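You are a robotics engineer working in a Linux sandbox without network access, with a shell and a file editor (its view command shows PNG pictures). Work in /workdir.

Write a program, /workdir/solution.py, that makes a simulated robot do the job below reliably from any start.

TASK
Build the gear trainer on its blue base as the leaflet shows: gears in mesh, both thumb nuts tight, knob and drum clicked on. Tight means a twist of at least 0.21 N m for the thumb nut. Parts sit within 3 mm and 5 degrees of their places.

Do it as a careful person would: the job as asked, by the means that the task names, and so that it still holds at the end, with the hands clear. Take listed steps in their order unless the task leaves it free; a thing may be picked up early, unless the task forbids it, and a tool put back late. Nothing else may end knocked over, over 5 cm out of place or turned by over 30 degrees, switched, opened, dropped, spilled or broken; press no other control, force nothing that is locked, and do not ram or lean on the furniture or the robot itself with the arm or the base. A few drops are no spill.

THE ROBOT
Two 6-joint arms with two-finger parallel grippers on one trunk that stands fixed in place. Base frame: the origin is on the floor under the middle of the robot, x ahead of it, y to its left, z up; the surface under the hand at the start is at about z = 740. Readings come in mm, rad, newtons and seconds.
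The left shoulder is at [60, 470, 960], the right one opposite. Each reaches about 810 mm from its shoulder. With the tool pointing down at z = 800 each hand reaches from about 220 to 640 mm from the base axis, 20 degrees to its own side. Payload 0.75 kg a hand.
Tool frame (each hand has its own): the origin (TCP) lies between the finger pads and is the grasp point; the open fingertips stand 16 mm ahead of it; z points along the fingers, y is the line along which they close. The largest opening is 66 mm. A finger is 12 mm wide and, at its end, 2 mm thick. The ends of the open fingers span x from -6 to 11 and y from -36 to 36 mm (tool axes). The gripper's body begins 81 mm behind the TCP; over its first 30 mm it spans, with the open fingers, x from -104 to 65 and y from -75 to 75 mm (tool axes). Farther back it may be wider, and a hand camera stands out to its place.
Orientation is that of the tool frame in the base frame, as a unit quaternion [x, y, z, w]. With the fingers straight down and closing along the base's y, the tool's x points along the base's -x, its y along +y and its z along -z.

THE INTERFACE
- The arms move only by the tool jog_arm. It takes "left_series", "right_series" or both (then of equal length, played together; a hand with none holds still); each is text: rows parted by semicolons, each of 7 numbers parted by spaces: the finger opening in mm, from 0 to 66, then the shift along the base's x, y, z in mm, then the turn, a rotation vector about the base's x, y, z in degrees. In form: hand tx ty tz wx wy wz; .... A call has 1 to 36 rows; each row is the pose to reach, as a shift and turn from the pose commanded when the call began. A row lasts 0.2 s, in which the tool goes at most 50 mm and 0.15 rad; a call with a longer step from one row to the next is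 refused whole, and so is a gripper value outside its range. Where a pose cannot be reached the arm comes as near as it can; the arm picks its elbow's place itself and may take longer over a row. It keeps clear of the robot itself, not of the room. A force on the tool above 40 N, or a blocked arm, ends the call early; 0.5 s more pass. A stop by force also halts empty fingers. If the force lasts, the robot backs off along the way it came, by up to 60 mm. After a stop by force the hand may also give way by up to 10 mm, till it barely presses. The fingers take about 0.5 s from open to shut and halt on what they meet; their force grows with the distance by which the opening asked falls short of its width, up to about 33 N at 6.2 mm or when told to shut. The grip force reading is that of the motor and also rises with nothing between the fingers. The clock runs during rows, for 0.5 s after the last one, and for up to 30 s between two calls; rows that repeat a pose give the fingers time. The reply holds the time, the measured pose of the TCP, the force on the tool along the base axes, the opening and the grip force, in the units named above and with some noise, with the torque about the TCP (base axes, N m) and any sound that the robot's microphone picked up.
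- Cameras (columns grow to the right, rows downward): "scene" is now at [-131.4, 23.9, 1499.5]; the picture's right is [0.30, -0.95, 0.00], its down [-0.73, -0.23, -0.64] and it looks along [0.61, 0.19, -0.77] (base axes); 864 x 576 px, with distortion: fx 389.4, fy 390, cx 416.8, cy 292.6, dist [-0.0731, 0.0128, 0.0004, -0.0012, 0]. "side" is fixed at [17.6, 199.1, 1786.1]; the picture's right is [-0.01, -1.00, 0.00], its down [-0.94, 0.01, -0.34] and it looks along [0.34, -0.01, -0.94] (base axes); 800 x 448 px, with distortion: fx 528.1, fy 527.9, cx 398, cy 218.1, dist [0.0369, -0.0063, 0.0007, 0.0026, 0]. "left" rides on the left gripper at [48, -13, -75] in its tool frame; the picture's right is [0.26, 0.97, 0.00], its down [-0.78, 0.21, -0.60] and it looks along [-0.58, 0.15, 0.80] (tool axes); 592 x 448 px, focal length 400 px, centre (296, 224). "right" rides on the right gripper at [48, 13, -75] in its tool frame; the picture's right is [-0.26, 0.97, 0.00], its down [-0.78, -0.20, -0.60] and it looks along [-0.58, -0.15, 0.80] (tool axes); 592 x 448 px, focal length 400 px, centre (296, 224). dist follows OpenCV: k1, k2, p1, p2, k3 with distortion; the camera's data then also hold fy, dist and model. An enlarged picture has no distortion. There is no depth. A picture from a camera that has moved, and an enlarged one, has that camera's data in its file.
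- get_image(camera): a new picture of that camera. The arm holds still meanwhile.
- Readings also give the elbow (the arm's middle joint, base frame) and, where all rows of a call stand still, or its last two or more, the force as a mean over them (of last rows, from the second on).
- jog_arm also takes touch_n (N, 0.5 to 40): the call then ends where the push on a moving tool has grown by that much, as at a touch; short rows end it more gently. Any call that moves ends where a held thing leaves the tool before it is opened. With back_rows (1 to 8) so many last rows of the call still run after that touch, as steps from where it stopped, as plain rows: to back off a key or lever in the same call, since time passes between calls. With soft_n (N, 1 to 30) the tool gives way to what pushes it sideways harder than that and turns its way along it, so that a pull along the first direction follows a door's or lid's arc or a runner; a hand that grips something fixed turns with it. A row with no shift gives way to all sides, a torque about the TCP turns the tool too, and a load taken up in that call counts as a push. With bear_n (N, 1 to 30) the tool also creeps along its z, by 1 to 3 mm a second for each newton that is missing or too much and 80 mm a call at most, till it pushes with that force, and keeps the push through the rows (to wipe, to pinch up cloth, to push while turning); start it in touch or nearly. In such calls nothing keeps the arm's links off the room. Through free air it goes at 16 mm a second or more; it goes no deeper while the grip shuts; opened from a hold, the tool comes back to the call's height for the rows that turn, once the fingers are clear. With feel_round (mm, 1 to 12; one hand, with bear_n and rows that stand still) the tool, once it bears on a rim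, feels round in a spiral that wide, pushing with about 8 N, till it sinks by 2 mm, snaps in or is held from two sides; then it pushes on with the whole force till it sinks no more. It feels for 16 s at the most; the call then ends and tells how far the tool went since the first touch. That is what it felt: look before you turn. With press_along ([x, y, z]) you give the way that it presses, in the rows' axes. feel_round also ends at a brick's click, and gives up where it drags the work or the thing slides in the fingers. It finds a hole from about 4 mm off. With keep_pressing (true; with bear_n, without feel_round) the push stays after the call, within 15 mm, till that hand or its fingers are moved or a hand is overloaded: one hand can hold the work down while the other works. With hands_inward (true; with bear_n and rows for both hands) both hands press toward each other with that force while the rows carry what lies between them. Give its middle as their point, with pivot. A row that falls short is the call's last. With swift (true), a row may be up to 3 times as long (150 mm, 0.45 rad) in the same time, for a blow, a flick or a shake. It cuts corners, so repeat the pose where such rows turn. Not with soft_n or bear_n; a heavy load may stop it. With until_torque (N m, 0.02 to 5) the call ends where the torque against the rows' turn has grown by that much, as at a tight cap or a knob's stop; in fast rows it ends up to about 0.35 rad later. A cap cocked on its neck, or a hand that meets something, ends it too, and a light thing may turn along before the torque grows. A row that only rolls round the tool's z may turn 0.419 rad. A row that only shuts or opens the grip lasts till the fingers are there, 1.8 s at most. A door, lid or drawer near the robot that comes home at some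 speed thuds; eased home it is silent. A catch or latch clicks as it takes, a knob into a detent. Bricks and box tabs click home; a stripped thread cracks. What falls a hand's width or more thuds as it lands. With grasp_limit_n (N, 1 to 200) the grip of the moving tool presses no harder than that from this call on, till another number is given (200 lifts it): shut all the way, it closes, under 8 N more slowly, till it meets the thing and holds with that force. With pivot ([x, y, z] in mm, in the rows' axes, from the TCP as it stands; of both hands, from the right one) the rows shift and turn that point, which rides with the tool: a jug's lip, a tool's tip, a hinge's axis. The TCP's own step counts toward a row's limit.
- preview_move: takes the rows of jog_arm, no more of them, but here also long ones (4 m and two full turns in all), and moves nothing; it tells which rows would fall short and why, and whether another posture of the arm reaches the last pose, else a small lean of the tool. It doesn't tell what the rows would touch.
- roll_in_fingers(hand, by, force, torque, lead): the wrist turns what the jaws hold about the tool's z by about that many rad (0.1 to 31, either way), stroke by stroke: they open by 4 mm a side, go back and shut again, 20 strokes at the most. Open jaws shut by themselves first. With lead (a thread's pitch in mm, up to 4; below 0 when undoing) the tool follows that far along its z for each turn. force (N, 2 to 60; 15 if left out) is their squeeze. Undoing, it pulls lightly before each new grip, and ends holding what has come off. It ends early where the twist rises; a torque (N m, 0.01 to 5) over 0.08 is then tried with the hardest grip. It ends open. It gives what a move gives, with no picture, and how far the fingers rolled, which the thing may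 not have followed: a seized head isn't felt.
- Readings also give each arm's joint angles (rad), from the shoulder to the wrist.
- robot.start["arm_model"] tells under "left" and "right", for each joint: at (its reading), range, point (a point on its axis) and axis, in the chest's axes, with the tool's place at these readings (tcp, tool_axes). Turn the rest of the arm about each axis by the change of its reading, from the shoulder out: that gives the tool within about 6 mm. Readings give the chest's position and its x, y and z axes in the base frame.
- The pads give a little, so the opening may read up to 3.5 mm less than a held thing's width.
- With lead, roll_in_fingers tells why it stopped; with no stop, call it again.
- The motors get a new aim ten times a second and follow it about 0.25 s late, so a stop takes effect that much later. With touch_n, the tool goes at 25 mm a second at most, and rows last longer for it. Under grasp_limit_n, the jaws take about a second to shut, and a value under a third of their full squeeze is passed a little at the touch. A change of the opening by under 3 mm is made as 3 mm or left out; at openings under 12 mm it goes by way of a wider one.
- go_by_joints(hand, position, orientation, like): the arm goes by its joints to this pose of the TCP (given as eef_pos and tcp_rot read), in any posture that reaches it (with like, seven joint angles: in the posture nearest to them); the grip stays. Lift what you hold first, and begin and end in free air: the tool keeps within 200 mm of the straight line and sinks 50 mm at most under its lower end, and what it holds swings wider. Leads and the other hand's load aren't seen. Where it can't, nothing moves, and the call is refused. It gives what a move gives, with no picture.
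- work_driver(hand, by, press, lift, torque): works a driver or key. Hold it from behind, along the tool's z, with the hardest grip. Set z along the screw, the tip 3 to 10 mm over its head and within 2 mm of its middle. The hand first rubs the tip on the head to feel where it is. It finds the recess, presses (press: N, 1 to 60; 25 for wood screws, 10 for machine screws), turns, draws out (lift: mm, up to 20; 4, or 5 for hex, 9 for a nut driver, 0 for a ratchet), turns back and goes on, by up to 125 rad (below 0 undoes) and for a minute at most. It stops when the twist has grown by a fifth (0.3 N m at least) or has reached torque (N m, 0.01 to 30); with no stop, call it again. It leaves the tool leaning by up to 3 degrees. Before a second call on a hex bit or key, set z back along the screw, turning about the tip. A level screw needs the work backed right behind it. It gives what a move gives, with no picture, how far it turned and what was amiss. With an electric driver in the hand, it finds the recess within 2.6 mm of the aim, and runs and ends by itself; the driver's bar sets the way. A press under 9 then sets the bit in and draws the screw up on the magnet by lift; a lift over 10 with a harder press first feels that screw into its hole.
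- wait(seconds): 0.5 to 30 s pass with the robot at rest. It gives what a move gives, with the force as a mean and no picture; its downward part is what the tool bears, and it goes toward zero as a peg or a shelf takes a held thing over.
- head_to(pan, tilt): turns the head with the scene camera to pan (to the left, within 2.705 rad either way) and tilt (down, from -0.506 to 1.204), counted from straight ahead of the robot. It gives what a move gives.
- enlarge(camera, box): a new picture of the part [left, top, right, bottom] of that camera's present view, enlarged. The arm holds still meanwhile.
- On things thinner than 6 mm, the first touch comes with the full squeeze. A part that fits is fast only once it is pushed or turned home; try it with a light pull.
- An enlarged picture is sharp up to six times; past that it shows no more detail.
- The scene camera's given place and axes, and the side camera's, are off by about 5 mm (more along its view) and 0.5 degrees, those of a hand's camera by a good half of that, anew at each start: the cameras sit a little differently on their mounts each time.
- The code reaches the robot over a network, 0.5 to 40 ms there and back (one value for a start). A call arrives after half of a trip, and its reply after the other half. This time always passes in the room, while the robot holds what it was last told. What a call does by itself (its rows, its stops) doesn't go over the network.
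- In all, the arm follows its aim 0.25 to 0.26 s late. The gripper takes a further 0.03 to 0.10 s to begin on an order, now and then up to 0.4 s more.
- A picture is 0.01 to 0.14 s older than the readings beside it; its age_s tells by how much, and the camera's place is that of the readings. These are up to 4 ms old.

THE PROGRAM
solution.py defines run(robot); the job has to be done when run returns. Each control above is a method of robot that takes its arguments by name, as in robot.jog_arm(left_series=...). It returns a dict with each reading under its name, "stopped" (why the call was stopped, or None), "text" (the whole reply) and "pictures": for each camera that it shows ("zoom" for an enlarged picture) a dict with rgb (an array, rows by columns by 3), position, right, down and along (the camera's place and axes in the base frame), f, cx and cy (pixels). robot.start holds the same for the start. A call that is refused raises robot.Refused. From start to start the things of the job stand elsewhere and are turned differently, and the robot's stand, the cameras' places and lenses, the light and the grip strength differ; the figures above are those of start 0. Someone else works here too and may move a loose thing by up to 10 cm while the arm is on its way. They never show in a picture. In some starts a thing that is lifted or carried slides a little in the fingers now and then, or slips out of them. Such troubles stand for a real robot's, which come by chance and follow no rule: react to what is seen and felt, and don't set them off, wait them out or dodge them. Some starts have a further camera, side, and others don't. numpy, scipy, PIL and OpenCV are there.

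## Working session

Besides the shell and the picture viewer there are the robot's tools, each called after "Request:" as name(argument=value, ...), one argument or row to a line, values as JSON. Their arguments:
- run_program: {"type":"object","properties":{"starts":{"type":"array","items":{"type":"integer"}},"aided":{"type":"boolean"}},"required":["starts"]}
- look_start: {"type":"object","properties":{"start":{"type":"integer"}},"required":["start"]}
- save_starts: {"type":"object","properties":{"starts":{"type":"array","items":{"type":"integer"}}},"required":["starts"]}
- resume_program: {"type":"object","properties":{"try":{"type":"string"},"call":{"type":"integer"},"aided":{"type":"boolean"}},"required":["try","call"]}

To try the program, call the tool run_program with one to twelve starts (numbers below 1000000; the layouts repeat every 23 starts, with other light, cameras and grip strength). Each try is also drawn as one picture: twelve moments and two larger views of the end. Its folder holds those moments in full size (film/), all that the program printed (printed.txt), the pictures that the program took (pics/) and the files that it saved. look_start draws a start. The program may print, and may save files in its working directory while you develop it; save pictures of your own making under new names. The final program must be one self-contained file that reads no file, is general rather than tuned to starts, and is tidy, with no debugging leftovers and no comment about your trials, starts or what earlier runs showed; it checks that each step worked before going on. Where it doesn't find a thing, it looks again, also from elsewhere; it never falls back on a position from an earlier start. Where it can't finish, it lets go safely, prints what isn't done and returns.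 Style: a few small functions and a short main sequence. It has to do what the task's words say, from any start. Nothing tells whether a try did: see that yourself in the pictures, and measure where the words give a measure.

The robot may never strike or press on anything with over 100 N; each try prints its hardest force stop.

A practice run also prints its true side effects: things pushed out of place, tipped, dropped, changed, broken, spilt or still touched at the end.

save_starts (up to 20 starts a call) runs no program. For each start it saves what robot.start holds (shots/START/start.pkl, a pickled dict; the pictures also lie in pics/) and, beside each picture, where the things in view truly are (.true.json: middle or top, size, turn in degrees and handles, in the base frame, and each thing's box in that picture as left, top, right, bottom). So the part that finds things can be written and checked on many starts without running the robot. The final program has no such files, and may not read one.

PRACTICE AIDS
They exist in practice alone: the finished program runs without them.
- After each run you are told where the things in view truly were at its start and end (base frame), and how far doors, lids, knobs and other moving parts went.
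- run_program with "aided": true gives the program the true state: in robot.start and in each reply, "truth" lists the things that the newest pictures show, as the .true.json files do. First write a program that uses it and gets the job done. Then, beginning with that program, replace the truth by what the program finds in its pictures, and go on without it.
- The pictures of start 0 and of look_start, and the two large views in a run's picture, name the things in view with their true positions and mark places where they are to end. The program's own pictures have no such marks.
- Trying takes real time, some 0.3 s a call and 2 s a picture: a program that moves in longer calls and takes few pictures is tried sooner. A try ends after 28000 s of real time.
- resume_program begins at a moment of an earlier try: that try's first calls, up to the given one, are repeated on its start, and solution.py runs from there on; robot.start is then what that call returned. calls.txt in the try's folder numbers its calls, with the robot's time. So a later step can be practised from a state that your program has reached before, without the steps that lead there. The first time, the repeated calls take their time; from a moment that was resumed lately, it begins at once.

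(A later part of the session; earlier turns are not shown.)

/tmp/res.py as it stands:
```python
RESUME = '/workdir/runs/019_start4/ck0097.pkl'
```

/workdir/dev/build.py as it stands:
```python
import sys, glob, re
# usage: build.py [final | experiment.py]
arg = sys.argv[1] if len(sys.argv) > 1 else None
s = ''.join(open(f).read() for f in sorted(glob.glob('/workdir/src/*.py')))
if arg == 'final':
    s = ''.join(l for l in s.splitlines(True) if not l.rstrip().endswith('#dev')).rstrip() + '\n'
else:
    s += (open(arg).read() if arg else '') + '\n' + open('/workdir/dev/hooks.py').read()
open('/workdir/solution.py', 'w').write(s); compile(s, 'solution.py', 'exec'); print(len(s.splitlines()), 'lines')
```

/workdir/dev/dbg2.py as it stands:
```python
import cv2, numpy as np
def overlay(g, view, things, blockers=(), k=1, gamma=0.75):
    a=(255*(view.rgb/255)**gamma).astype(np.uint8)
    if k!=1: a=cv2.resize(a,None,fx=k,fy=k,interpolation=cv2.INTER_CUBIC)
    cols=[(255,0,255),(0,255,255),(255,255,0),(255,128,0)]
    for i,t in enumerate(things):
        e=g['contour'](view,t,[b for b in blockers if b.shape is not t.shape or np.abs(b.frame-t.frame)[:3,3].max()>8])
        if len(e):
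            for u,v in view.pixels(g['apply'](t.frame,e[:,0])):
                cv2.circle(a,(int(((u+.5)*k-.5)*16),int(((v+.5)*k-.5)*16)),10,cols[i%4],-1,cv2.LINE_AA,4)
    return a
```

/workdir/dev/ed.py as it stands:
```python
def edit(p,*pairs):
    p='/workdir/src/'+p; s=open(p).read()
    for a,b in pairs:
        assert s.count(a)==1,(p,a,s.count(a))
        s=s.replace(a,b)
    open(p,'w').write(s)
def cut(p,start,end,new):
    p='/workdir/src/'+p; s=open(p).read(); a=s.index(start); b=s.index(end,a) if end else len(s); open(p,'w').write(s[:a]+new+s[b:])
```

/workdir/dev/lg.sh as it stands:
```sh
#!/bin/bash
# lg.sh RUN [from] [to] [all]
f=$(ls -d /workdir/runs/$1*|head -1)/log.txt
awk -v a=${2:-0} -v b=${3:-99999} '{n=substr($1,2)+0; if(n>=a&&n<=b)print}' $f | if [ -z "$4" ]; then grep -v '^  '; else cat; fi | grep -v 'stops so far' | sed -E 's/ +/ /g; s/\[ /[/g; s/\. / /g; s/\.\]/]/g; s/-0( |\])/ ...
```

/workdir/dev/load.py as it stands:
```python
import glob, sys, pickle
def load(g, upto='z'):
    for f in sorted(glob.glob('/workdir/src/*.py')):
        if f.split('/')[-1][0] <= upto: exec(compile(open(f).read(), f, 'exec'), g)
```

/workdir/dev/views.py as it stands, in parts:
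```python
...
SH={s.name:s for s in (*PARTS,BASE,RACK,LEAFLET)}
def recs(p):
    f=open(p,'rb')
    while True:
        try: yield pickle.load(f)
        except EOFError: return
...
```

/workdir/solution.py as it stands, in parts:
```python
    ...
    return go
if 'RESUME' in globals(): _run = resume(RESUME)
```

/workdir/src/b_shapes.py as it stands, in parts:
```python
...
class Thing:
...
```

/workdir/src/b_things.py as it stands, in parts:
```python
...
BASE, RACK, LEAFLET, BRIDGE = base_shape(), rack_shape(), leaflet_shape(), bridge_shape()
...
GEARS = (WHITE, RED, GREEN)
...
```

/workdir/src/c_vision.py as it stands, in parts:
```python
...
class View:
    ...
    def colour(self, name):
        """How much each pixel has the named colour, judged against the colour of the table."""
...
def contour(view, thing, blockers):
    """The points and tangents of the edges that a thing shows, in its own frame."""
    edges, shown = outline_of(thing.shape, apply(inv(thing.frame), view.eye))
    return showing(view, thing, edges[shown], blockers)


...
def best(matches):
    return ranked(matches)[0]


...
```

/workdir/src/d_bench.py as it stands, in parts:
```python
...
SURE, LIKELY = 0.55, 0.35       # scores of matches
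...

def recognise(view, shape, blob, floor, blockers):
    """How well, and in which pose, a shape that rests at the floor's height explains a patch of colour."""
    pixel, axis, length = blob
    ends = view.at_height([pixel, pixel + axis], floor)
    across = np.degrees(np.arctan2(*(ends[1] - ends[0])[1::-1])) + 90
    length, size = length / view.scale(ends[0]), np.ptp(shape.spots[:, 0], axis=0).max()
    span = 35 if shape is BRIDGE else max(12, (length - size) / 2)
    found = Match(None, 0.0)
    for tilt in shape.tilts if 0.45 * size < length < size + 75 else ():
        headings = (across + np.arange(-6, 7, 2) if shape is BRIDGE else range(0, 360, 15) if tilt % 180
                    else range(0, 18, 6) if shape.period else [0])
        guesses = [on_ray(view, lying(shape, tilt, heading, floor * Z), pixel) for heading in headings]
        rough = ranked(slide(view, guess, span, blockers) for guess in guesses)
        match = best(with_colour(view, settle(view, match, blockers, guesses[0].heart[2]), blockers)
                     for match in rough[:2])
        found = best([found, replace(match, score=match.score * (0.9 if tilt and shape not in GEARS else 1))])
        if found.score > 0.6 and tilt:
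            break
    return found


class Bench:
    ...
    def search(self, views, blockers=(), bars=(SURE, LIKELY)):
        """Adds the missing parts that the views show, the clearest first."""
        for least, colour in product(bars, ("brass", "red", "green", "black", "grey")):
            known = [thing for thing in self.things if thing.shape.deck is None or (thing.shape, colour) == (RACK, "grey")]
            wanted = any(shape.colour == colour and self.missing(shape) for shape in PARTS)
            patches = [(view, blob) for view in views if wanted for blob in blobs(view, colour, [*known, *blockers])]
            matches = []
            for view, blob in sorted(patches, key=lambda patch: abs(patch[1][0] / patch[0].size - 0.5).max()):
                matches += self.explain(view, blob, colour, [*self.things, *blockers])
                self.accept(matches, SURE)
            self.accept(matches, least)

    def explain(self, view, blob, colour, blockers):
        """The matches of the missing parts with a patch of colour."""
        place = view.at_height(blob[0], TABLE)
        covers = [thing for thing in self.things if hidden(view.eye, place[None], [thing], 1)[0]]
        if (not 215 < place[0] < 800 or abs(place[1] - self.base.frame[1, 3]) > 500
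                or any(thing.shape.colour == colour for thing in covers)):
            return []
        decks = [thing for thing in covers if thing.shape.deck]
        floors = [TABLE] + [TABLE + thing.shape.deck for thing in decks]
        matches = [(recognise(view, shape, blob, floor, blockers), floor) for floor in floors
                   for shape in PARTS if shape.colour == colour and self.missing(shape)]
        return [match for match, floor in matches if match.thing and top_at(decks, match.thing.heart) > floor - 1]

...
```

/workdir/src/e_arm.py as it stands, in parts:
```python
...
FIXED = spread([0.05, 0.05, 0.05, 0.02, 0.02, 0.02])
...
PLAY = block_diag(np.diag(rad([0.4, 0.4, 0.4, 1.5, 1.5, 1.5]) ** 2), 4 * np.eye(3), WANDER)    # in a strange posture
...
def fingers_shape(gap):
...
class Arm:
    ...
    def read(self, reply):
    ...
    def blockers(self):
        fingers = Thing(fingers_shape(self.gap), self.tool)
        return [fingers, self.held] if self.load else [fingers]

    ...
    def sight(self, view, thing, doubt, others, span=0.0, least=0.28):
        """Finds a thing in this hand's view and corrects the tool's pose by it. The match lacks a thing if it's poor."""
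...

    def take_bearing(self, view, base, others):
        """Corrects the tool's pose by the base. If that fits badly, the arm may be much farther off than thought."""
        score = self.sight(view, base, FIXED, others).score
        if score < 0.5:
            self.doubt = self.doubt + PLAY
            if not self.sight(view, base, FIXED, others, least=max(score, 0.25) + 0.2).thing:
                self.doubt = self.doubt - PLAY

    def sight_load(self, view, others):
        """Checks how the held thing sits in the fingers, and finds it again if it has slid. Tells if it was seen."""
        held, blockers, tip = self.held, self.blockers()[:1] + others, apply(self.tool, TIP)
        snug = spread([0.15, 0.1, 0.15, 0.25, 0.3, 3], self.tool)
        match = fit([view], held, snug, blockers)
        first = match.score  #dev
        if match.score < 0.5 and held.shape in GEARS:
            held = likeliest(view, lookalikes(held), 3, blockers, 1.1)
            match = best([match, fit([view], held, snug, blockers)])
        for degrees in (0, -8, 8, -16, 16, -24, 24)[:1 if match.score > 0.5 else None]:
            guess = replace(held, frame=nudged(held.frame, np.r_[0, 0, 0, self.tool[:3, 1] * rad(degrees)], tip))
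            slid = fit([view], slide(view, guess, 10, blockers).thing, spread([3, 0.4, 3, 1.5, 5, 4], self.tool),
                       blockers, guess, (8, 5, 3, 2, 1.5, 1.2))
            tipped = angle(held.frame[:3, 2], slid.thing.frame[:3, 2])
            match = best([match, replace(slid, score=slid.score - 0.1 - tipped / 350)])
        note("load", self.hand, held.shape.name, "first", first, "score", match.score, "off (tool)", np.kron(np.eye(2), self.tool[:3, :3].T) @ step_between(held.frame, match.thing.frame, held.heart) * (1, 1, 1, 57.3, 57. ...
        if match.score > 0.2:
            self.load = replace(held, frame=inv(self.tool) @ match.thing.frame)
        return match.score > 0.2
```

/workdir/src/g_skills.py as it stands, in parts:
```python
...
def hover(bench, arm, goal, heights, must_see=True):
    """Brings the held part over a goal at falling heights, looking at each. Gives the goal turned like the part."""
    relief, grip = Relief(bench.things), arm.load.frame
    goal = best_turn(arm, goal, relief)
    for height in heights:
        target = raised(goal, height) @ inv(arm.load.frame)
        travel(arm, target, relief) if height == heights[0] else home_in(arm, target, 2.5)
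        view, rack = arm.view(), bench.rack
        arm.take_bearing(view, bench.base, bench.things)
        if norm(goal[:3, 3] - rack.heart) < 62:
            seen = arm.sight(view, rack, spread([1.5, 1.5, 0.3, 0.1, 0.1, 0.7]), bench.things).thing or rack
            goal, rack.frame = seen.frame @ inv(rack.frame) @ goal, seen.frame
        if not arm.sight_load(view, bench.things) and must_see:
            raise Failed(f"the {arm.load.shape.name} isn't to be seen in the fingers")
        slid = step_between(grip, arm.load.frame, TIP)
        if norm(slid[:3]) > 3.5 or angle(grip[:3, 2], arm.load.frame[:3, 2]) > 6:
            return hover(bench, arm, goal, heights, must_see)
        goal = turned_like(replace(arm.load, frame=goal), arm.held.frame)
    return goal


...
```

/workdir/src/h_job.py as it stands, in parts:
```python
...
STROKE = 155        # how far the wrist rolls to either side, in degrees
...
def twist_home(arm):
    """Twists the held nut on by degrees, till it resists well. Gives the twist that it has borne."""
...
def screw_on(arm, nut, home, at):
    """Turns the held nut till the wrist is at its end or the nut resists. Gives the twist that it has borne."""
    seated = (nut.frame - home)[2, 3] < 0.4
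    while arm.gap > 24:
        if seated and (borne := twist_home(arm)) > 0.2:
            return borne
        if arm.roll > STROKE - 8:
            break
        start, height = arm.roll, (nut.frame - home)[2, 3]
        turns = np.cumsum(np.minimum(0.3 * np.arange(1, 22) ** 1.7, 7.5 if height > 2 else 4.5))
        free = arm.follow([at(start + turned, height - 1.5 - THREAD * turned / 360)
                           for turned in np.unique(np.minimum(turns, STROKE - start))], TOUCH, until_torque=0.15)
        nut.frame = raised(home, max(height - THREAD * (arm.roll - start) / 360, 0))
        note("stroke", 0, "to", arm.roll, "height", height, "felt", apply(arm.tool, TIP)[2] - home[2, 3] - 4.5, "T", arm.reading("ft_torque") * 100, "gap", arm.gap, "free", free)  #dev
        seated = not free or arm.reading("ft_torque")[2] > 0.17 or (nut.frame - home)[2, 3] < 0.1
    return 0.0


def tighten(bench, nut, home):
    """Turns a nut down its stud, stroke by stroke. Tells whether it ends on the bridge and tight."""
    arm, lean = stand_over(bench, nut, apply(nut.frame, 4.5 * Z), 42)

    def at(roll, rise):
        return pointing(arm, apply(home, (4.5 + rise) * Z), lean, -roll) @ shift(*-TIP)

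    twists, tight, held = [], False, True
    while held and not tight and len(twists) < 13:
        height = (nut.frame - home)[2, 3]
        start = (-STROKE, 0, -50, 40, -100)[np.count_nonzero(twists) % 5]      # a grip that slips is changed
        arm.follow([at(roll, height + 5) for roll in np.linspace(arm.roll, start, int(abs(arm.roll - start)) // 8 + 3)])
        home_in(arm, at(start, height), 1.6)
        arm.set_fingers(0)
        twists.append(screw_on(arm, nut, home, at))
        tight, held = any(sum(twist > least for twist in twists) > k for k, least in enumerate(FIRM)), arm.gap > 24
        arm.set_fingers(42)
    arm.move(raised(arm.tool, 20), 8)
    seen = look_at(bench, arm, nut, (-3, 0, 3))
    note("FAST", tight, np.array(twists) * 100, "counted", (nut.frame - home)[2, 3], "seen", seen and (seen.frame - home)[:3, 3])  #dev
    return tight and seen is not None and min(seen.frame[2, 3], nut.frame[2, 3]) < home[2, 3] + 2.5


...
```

View /tmp/b.png

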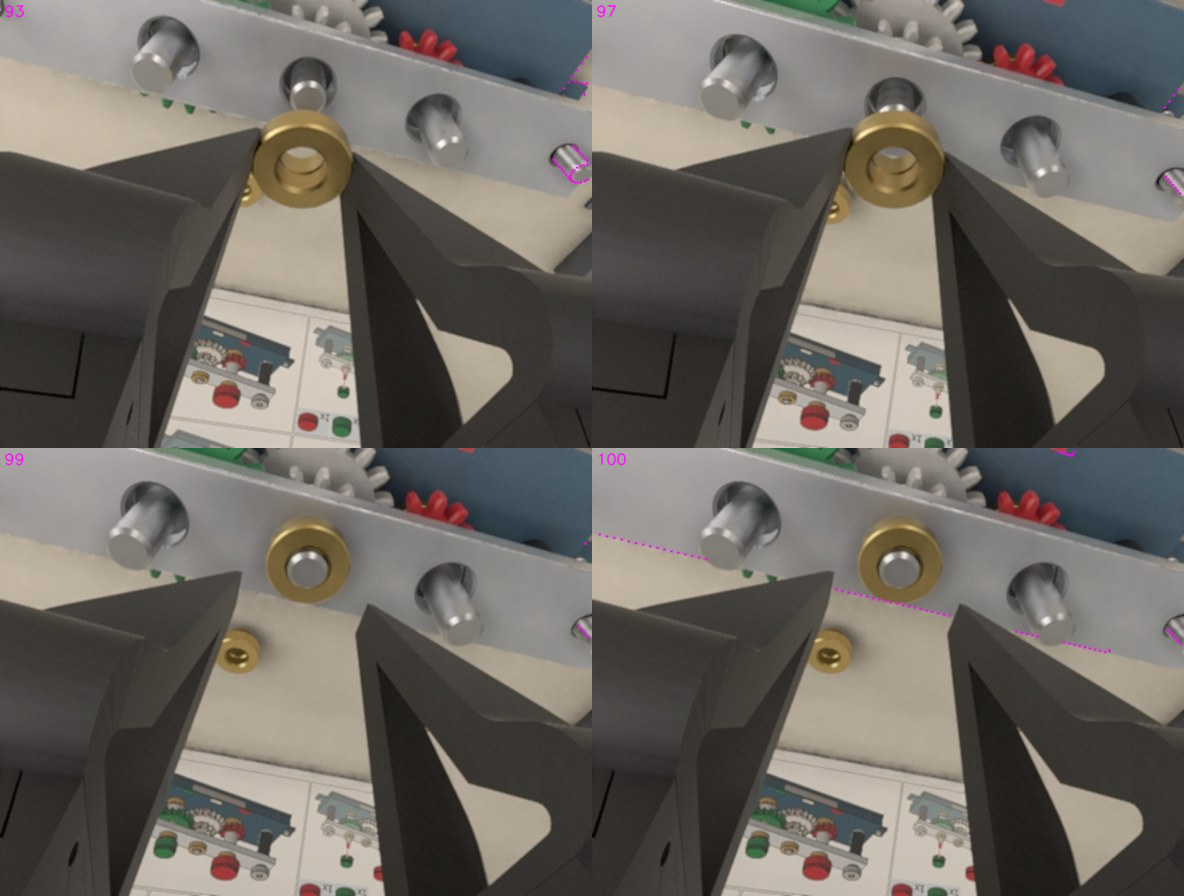

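View /tmp/a.png

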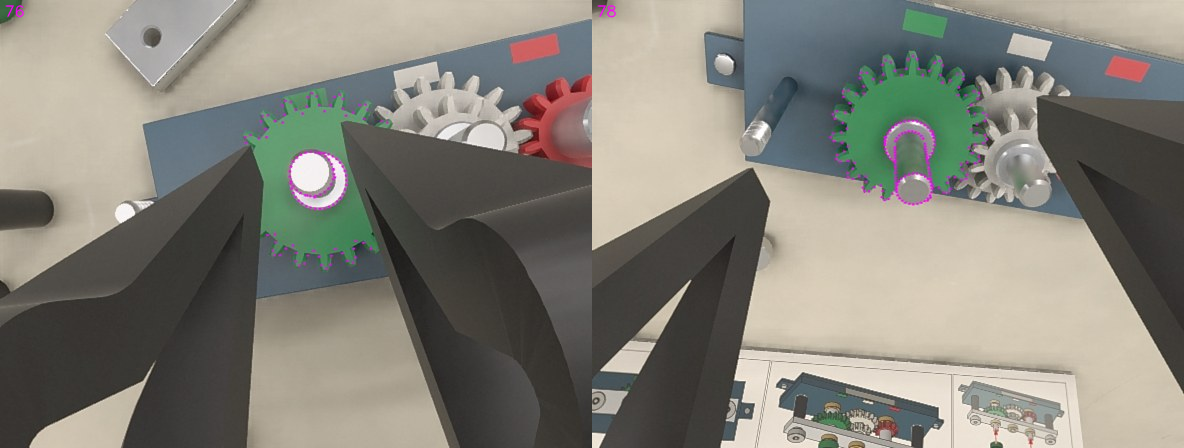

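```bash
cd /workdir && cat > /tmp/cnt.py <<'EOF'
exec(open('/workdir/dev/views.py').read())
import re
A=[]
for run in sorted(glob.glob('/workdir/runs/028*')):
    R={r[0]:r for r in recs(f'{run}/views.pkl')}; gap=66
    for l in open(f'{run}/log.txt'):
        m=re.match(r'\s*c(\d+) .*gap (\S+)',l)
        if m: gap=float(m[2])
        m=re.search(r'sight (left|right) base span (\S+) .*score (\S+) .*\[ov(\d+)',l)
        if not m: continue
        r=R[int(m[4])]
        v=object.__new__(View); v.frame,v.f,v.centre,v.size=r[2],r[3],r[4],np.array([592,448])
        mk=lambda n,f: Thing(fingers_shape(gap) if n=='fingers' else SH[n],f)
        t,B=mk(*r[5][0]),[mk(*b) for b in r[6]]
        br=[b for b in B if b.shape is BRIDGE and b.frame[2,3]>795 and b.frame[2,3]<803 and norm(b.frame[:2,3]-t.frame[:2,3])<4]
        A.append((run[-2:],int(m[4]),float(m[2]),float(m[3]),len(contour(v,t,B)),len(contour(v,br[0],[b for b in B if b is not br[0]]+[t])) if br else -1))
n=np.array([a[4] for a in A]); s=np.array([a[3] for a in A]); b=np.array([a[5] for a in A])
for lo,hi in((0,20),(20,40),(40,60),(60,90),(90,130),(130,200),(200,999)):
    k=(n>=lo)&(n<hi); print(lo,hi,k.sum(),'no bridge',(k&(b<0)).sum(),'score',np.percentile(s[k],[0,10,50]) if k.any() else '','bridge n',np.percentile(b[k&(b>=0)],[0,50]) if (k&(b>=0)).any() else '')
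print([a for a in A if a[3]<.5][:30])
EOF
python /tmp/cnt.py
```

```text
0 20 35 no bridge 22 score [0. 0. 0.] bridge n [  0. 106.]
20 40 59 no bridge 16 score [0.15 0.31 0.56] bridge n [ 0. 64.]
40 60 56 no bridge 10 score [0.27 0.41 0.59] bridge n [ 0.  62.5]
60 90 95 no bridge 43 score [0.07 0.55 0.73] bridge n [ 0. 56.]
90 130 130 no bridge 86 score [0.07 0.61 0.75] bridge n [21.  58.5]
130 200 210 no bridge 116 score [0.3  0.65 0.77] bridge n [ 0. 69.]
200 999 297 no bridge 239 score [0.23 0.72 0.81] bridge n [26.  78.5]
[('69', 53, 1.6, 0.46, 222, -1), ('69', 108, 2.73, 0.45, 53, 98), ('69', 109, 33.24, 0.48, 55, 97), ('69', 111, 2.19, 0.38, 43, 88), ('69', 114, 2.52, 0.42, 20, 83), ('71', 93, 2.55, 0.27, 42, 192), ('71', 94, 34.49, 0.38, 48, 192), ('71', 96, 2.48, 0.25, 23, 165), ('71', 97, 33.23, 0.46, 11, 168), ('71', 99, 16.16, 0.0, 6, 176), ('71', 106, 4.4, 0.3, 132, 86), ('71', 115, 3.73, 0.45, 40, 86), ('71', 138, 2.97, 0.48, 55, 71), ('72', 42, 4.99, 0.0, 0, -1), ('72', 43, 37.61, 0.0, 0, -1), ('72', 45, 4.78, 0.0, 0, -1), ('72', 46, 36.86, 0.0, 0, -1), ('72', 48, 4.72, 0.0, 0, -1), ('72', 49, 36.26, 0.0, 0, -1), ('72', 139, 2.61, 0.49, 52, 68), ('73', 43, 4.65, 0.23, 221, -1), ('73', 60, 6.01, 0.15, 24, -1), ('73', 115, 4.22, 0.48, 67, 0), ('73', 116, 49.34, 0.4, 73, -1), ('73', 118, 3.13, 0.36, 29, 0), ('73', 119, 48.78, 0.32, 40, 0), ('73', 135, 2.43, 0.47, 67, 57), ('73', 166, 2.57, 0.36, 11, 56), ('73', 171, 2.34, 0.44, 24, 60), ('74', 63, 4.11, 0.0, 0, -1)]
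```

```bash
cd /workdir && cat > /tmp/e2.py <<'EOF'
exec(open('/workdir/dev/ed.py').read())
cut('e_arm.py','    def take_bearing(','    def sight_load(','''    def take_bearing(self, view, things):
        """Corrects the tool's pose by the base, and by the fitted bridge if little of the base shows."""
        for mark in (thing for thing in things if thing.shape in (BASE, BRIDGE) and not thing.loose):
            doubt, others = FIXED * (1 if mark.shape is BASE else 60), [thing for thing in things if thing is not mark]
            score = self.sight(view, mark, doubt, others).score
            if len(contour(view, mark, others + self.blockers())) > 90:
                if score < 0.5:             # the arm may be much farther off than thought
                    self.doubt = self.doubt + PLAY
                    if not self.sight(view, mark, doubt, others, least=max(score, 0.25) + 0.2).thing:
                        self.doubt = self.doubt - PLAY
                return

''')
edit('g_skills.py',
('''        arm.take_bearing(view, bench.base, bench.things)
        if norm''','''        arm.take_bearing(view, bench.things)
        if norm'''),
('''    arm.take_bearing(view, bench.base, bench.things)
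    doubt''','''    arm.take_bearing(view, bench.things)
    doubt'''))
edit('d_bench.py',
('''def recognise(view, shape, blob, floor, blockers):
    """How well, and in which pose, a shape that rests at the floor's height explains a patch of colour."""
''','''def recognise(view, shape, blob, floor, blockers, may_lean):
    """How well, and in which pose, a shape that rests at the floor's height explains a patch of colour."""
'''),
('''    for tilt in shape.tilts if 0.45 * size < length < size + 75 else ():
''','''    leans = [tilt for tilt in range(18, 180, 18) if may_lean and abs(np.subtract(shape.tilts, tilt)).min() > 8]
    for tilt in (*shape.tilts, *leans * (shape is not BRIDGE)) if 0.45 * size < length < size + 75 else ():
'''),
('''        found = best([found, replace(match, score=match.score * (0.9 if tilt and shape not in GEARS else 1))])
''','''        unusual = tilt in leans or (tilt and shape not in GEARS)
        found = best([found, replace(match, score=match.score * (0.9 if unusual else 1))])
'''),
('''self.explain(view, blob, colour, [*self.things, *blockers])''','''self.explain(view, blob, colour, [*self.things, *blockers], least < SURE)'''),
('''def explain(self, view, blob, colour, blockers):''','''def explain(self, view, blob, colour, blockers, may_lean):'''),
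('''recognise(view, shape, blob, floor, blockers), floor)''','''recognise(view, shape, blob, floor, blockers, may_lean), floor)'''))
edit('h_job.py',
('''(borne := twist_home(arm)) > 0.2:''','''(borne := twist_home(arm)) > 0.13:'''),
('''        start = (-STROKE, 0, -50, 40, -100)[np.count_nonzero(twists) % 5]      # a grip that slips is changed
''','''        start = (-50, 0, -90, 40)[len(twists) % 4] if any(twists) or height < 0.3 else -STROKE     # mid rolls grip best
'''),
('len(twists) < 13','len(twists) < 15'))
EOF
python /tmp/e2.py && python dev/build.py && grep -n "enlarge\|get_image" runs/028_start76/calls.txt | sed -n '/^17[0-9]\|^18[0-9]/p' | head -20
```

```text
1831 lines
173:173 322.6 s get_image
176:176 330.6 s enlarge
177:177 330.6 s enlarge
178:178 330.6 s enlarge
179:179 330.7 s enlarge
180:180 330.7 s enlarge
181:181 330.8 s enlarge
184:184 347.4 s get_image
189:189 360.5 s get_image
```

```bash
cd /workdir && cat dev/res.sh; ls runs/028_start76/ck01*; cat > /tmp/exp.py <<'EOF'
RESUME='/workdir/runs/028_start76/ck0168.pkl'
EOF
python dev/build.py /tmp/exp.py && sed -i 's/_run = resume(RESUME)/_run = resume(RESUME, -9)/' solution.py
```

```text
#!/bin/bash
# res.sh RUN CALL : build a solution that resumes from that checkpoint
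echo "RESUME = '/workdir/runs/$1/ck$(printf %04d $2).pkl'" > /tmp/res.py; ls /workdir/runs/$1/ck$(printf %04d $2).pkl && python /workdir/dev/build.py /tmp/res.py
runs/028_start76/ck0106.pkl
runs/028_start76/ck0109.pkl
runs/028_start76/ck0143.pkl
runs/028_start76/ck0164.pkl
runs/028_start76/ck0166.pkl
runs/028_start76/ck0168.pkl
1832 lines
```

Request:
resume_program(
  try="028_start76",
  call=168,
)

```text
start 76: the program ran to its end; ended at 506 s after 90 calls; force stops 0; side effects: none; picture: runs/029_start76/film.png
truly, at the start (base frame, mm): brass bush middle [474.0, 187.0, 748.0], turned 130.0 degrees; brass bush middle [335.0, 289.0, 748.0], turned -106.0 degrees; brass bush middle [643.0, 113.0, 748.0], turned 129.0 degrees; brass bush middle [452.0, 411.0, 748.0], turned 57.0 degrees; brass bush middle [710.0, 336.0, 748.0], turned 174.0 degrees; brass bush middle [332.0, 379.0, 748.0], turned 29.0 degrees; red gear shaft middle [577.0, 95.0, 782.0], turned -50.0 degrees; white gear shaft middle [378.0, 161.0, 776.0], turned 65.0 degrees; green gear shaft middle [457.0, 269.0, 782.0], turned 93.0 degrees; bearing bridge middle [339.0, -22.0, 745.0], turned -121.0 degrees; spacer pillar middle [633.0, 21.0, 762.0], turned -173.0 degrees; spacer pillar middle [408.0, -409.0, 762.0], turned 154.0 degrees; thumb nut middle [421.0, -330.0, 747.0], turned -20.0 degrees; thumb nut middle [473.0, -315.0, 747.0], turned -17.0 degrees; hand knob middle [623.0, -145.0, 748.0], turned -31.0 degrees; output drum middle [561.0, -321.0, 748.0], turned 23.0 degrees
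truly, at the end (base frame, mm): brass bush middle [497.0, 10.0, 757.0], turned 88.0 degrees; brass bush middle [335.0, 289.0, 748.0], turned -106.0 degrees; brass bush middle [643.0, 113.0, 748.0], turned 129.0 degrees; brass bush middle [497.0, 58.0, 757.0], turned 118.0 degrees; brass bush middle [710.0, 336.0, 748.0], turned 174.0 degrees; brass bush middle [497.0, -38.0, 757.0], turned -157.0 degrees; red gear shaft middle [498.0, 58.0, 792.0], turned -58.0 degrees; white gear shaft middle [496.0, 10.0, 786.0], turned 121.0 degrees; green gear shaft middle [497.0, -38.0, 792.0], turned 1.0 degrees; bearing bridge middle [339.0, -22.0, 745.0], turned -121.0 degrees; spacer pillar middle [633.0, 21.0, 762.0], turned -173.0 degrees; spacer pillar middle [497.0, 114.0, 780.0], turned -130.0 degrees; thumb nut middle [421.0, -330.0, 747.0], turned -20.0 degrees; thumb nut middle [473.0, -315.0, 747.0], turned -17.0 degrees; hand knob middle [623.0, -145.0, 748.0], turned -31.0 degrees; output drum middle [561.0, -321.0, 748.0], turned 23.0 degrees
Trying again: no green gear is to be found
```

```bash
cd /workdir && python dev/build.py && bash dev/lg.sh 029_start76 | grep -E "LEG|green gear" | cut -c1-170 | head -12
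```

```text
1831 lines
c0 t0 TROUBLE no green gear is to be found
c5 t323 sight right green gear span 12.78 rough 0.03 score 0.09 off [-0.1 -0.2 -5.9 0.3 0.3 2 ] [ov002 n5]
c13 t332 LEG green gear -48.00 [468.1 291.7 774.5] tilt 21.65 left 2.97 last lean 13.35 slack 18
c16 t358 sight left green gear span 20 rough 0.53 score 0.66 off [-1.6 -1.8 1.2 -0.2 -0.1 -0.1] [ov003 n16]
c18 t361 sight left green gear span 5.81 rough 0.71 score 0.75 off [0.6 0.5 1.6 0.1 0 0.1] [ov004 n18]
c21 t365 gripped green gear gap 11.10 force 32.50 in tool [-38.7 -0.3 71.5] planned [-38.7 0 70.8]
c24 t373 load left green gear first 0.50 score 0.51 off (tool) [0.5 -0.1 -0.4 -0.3 0.8 -0.5] [ov006 n24]
c26 t374 load left green gear first 0.59 score 0.59 off (tool) [0 0 0 0 0 0] [ov008 n26]
c38 t393 sight left green gear span 12.79 rough 0.62 score 0.68 off [0 0 0 -0.1 0.1 1.1] [ov010 n38]
c38 t393 DONE green gear 0.03 -0.04 0.10
c38 t393 LEG pillar 104.00 [413.9 -405.1 761.4] tilt 0.07 right 10.06 [305 7.4 740 ] lean -0.07 slack 18
c58 t442 LEG pillar 104.00 [305 7.4 761.5] tilt 0.00 left 0.06 last lean -5.00 slack 18
```

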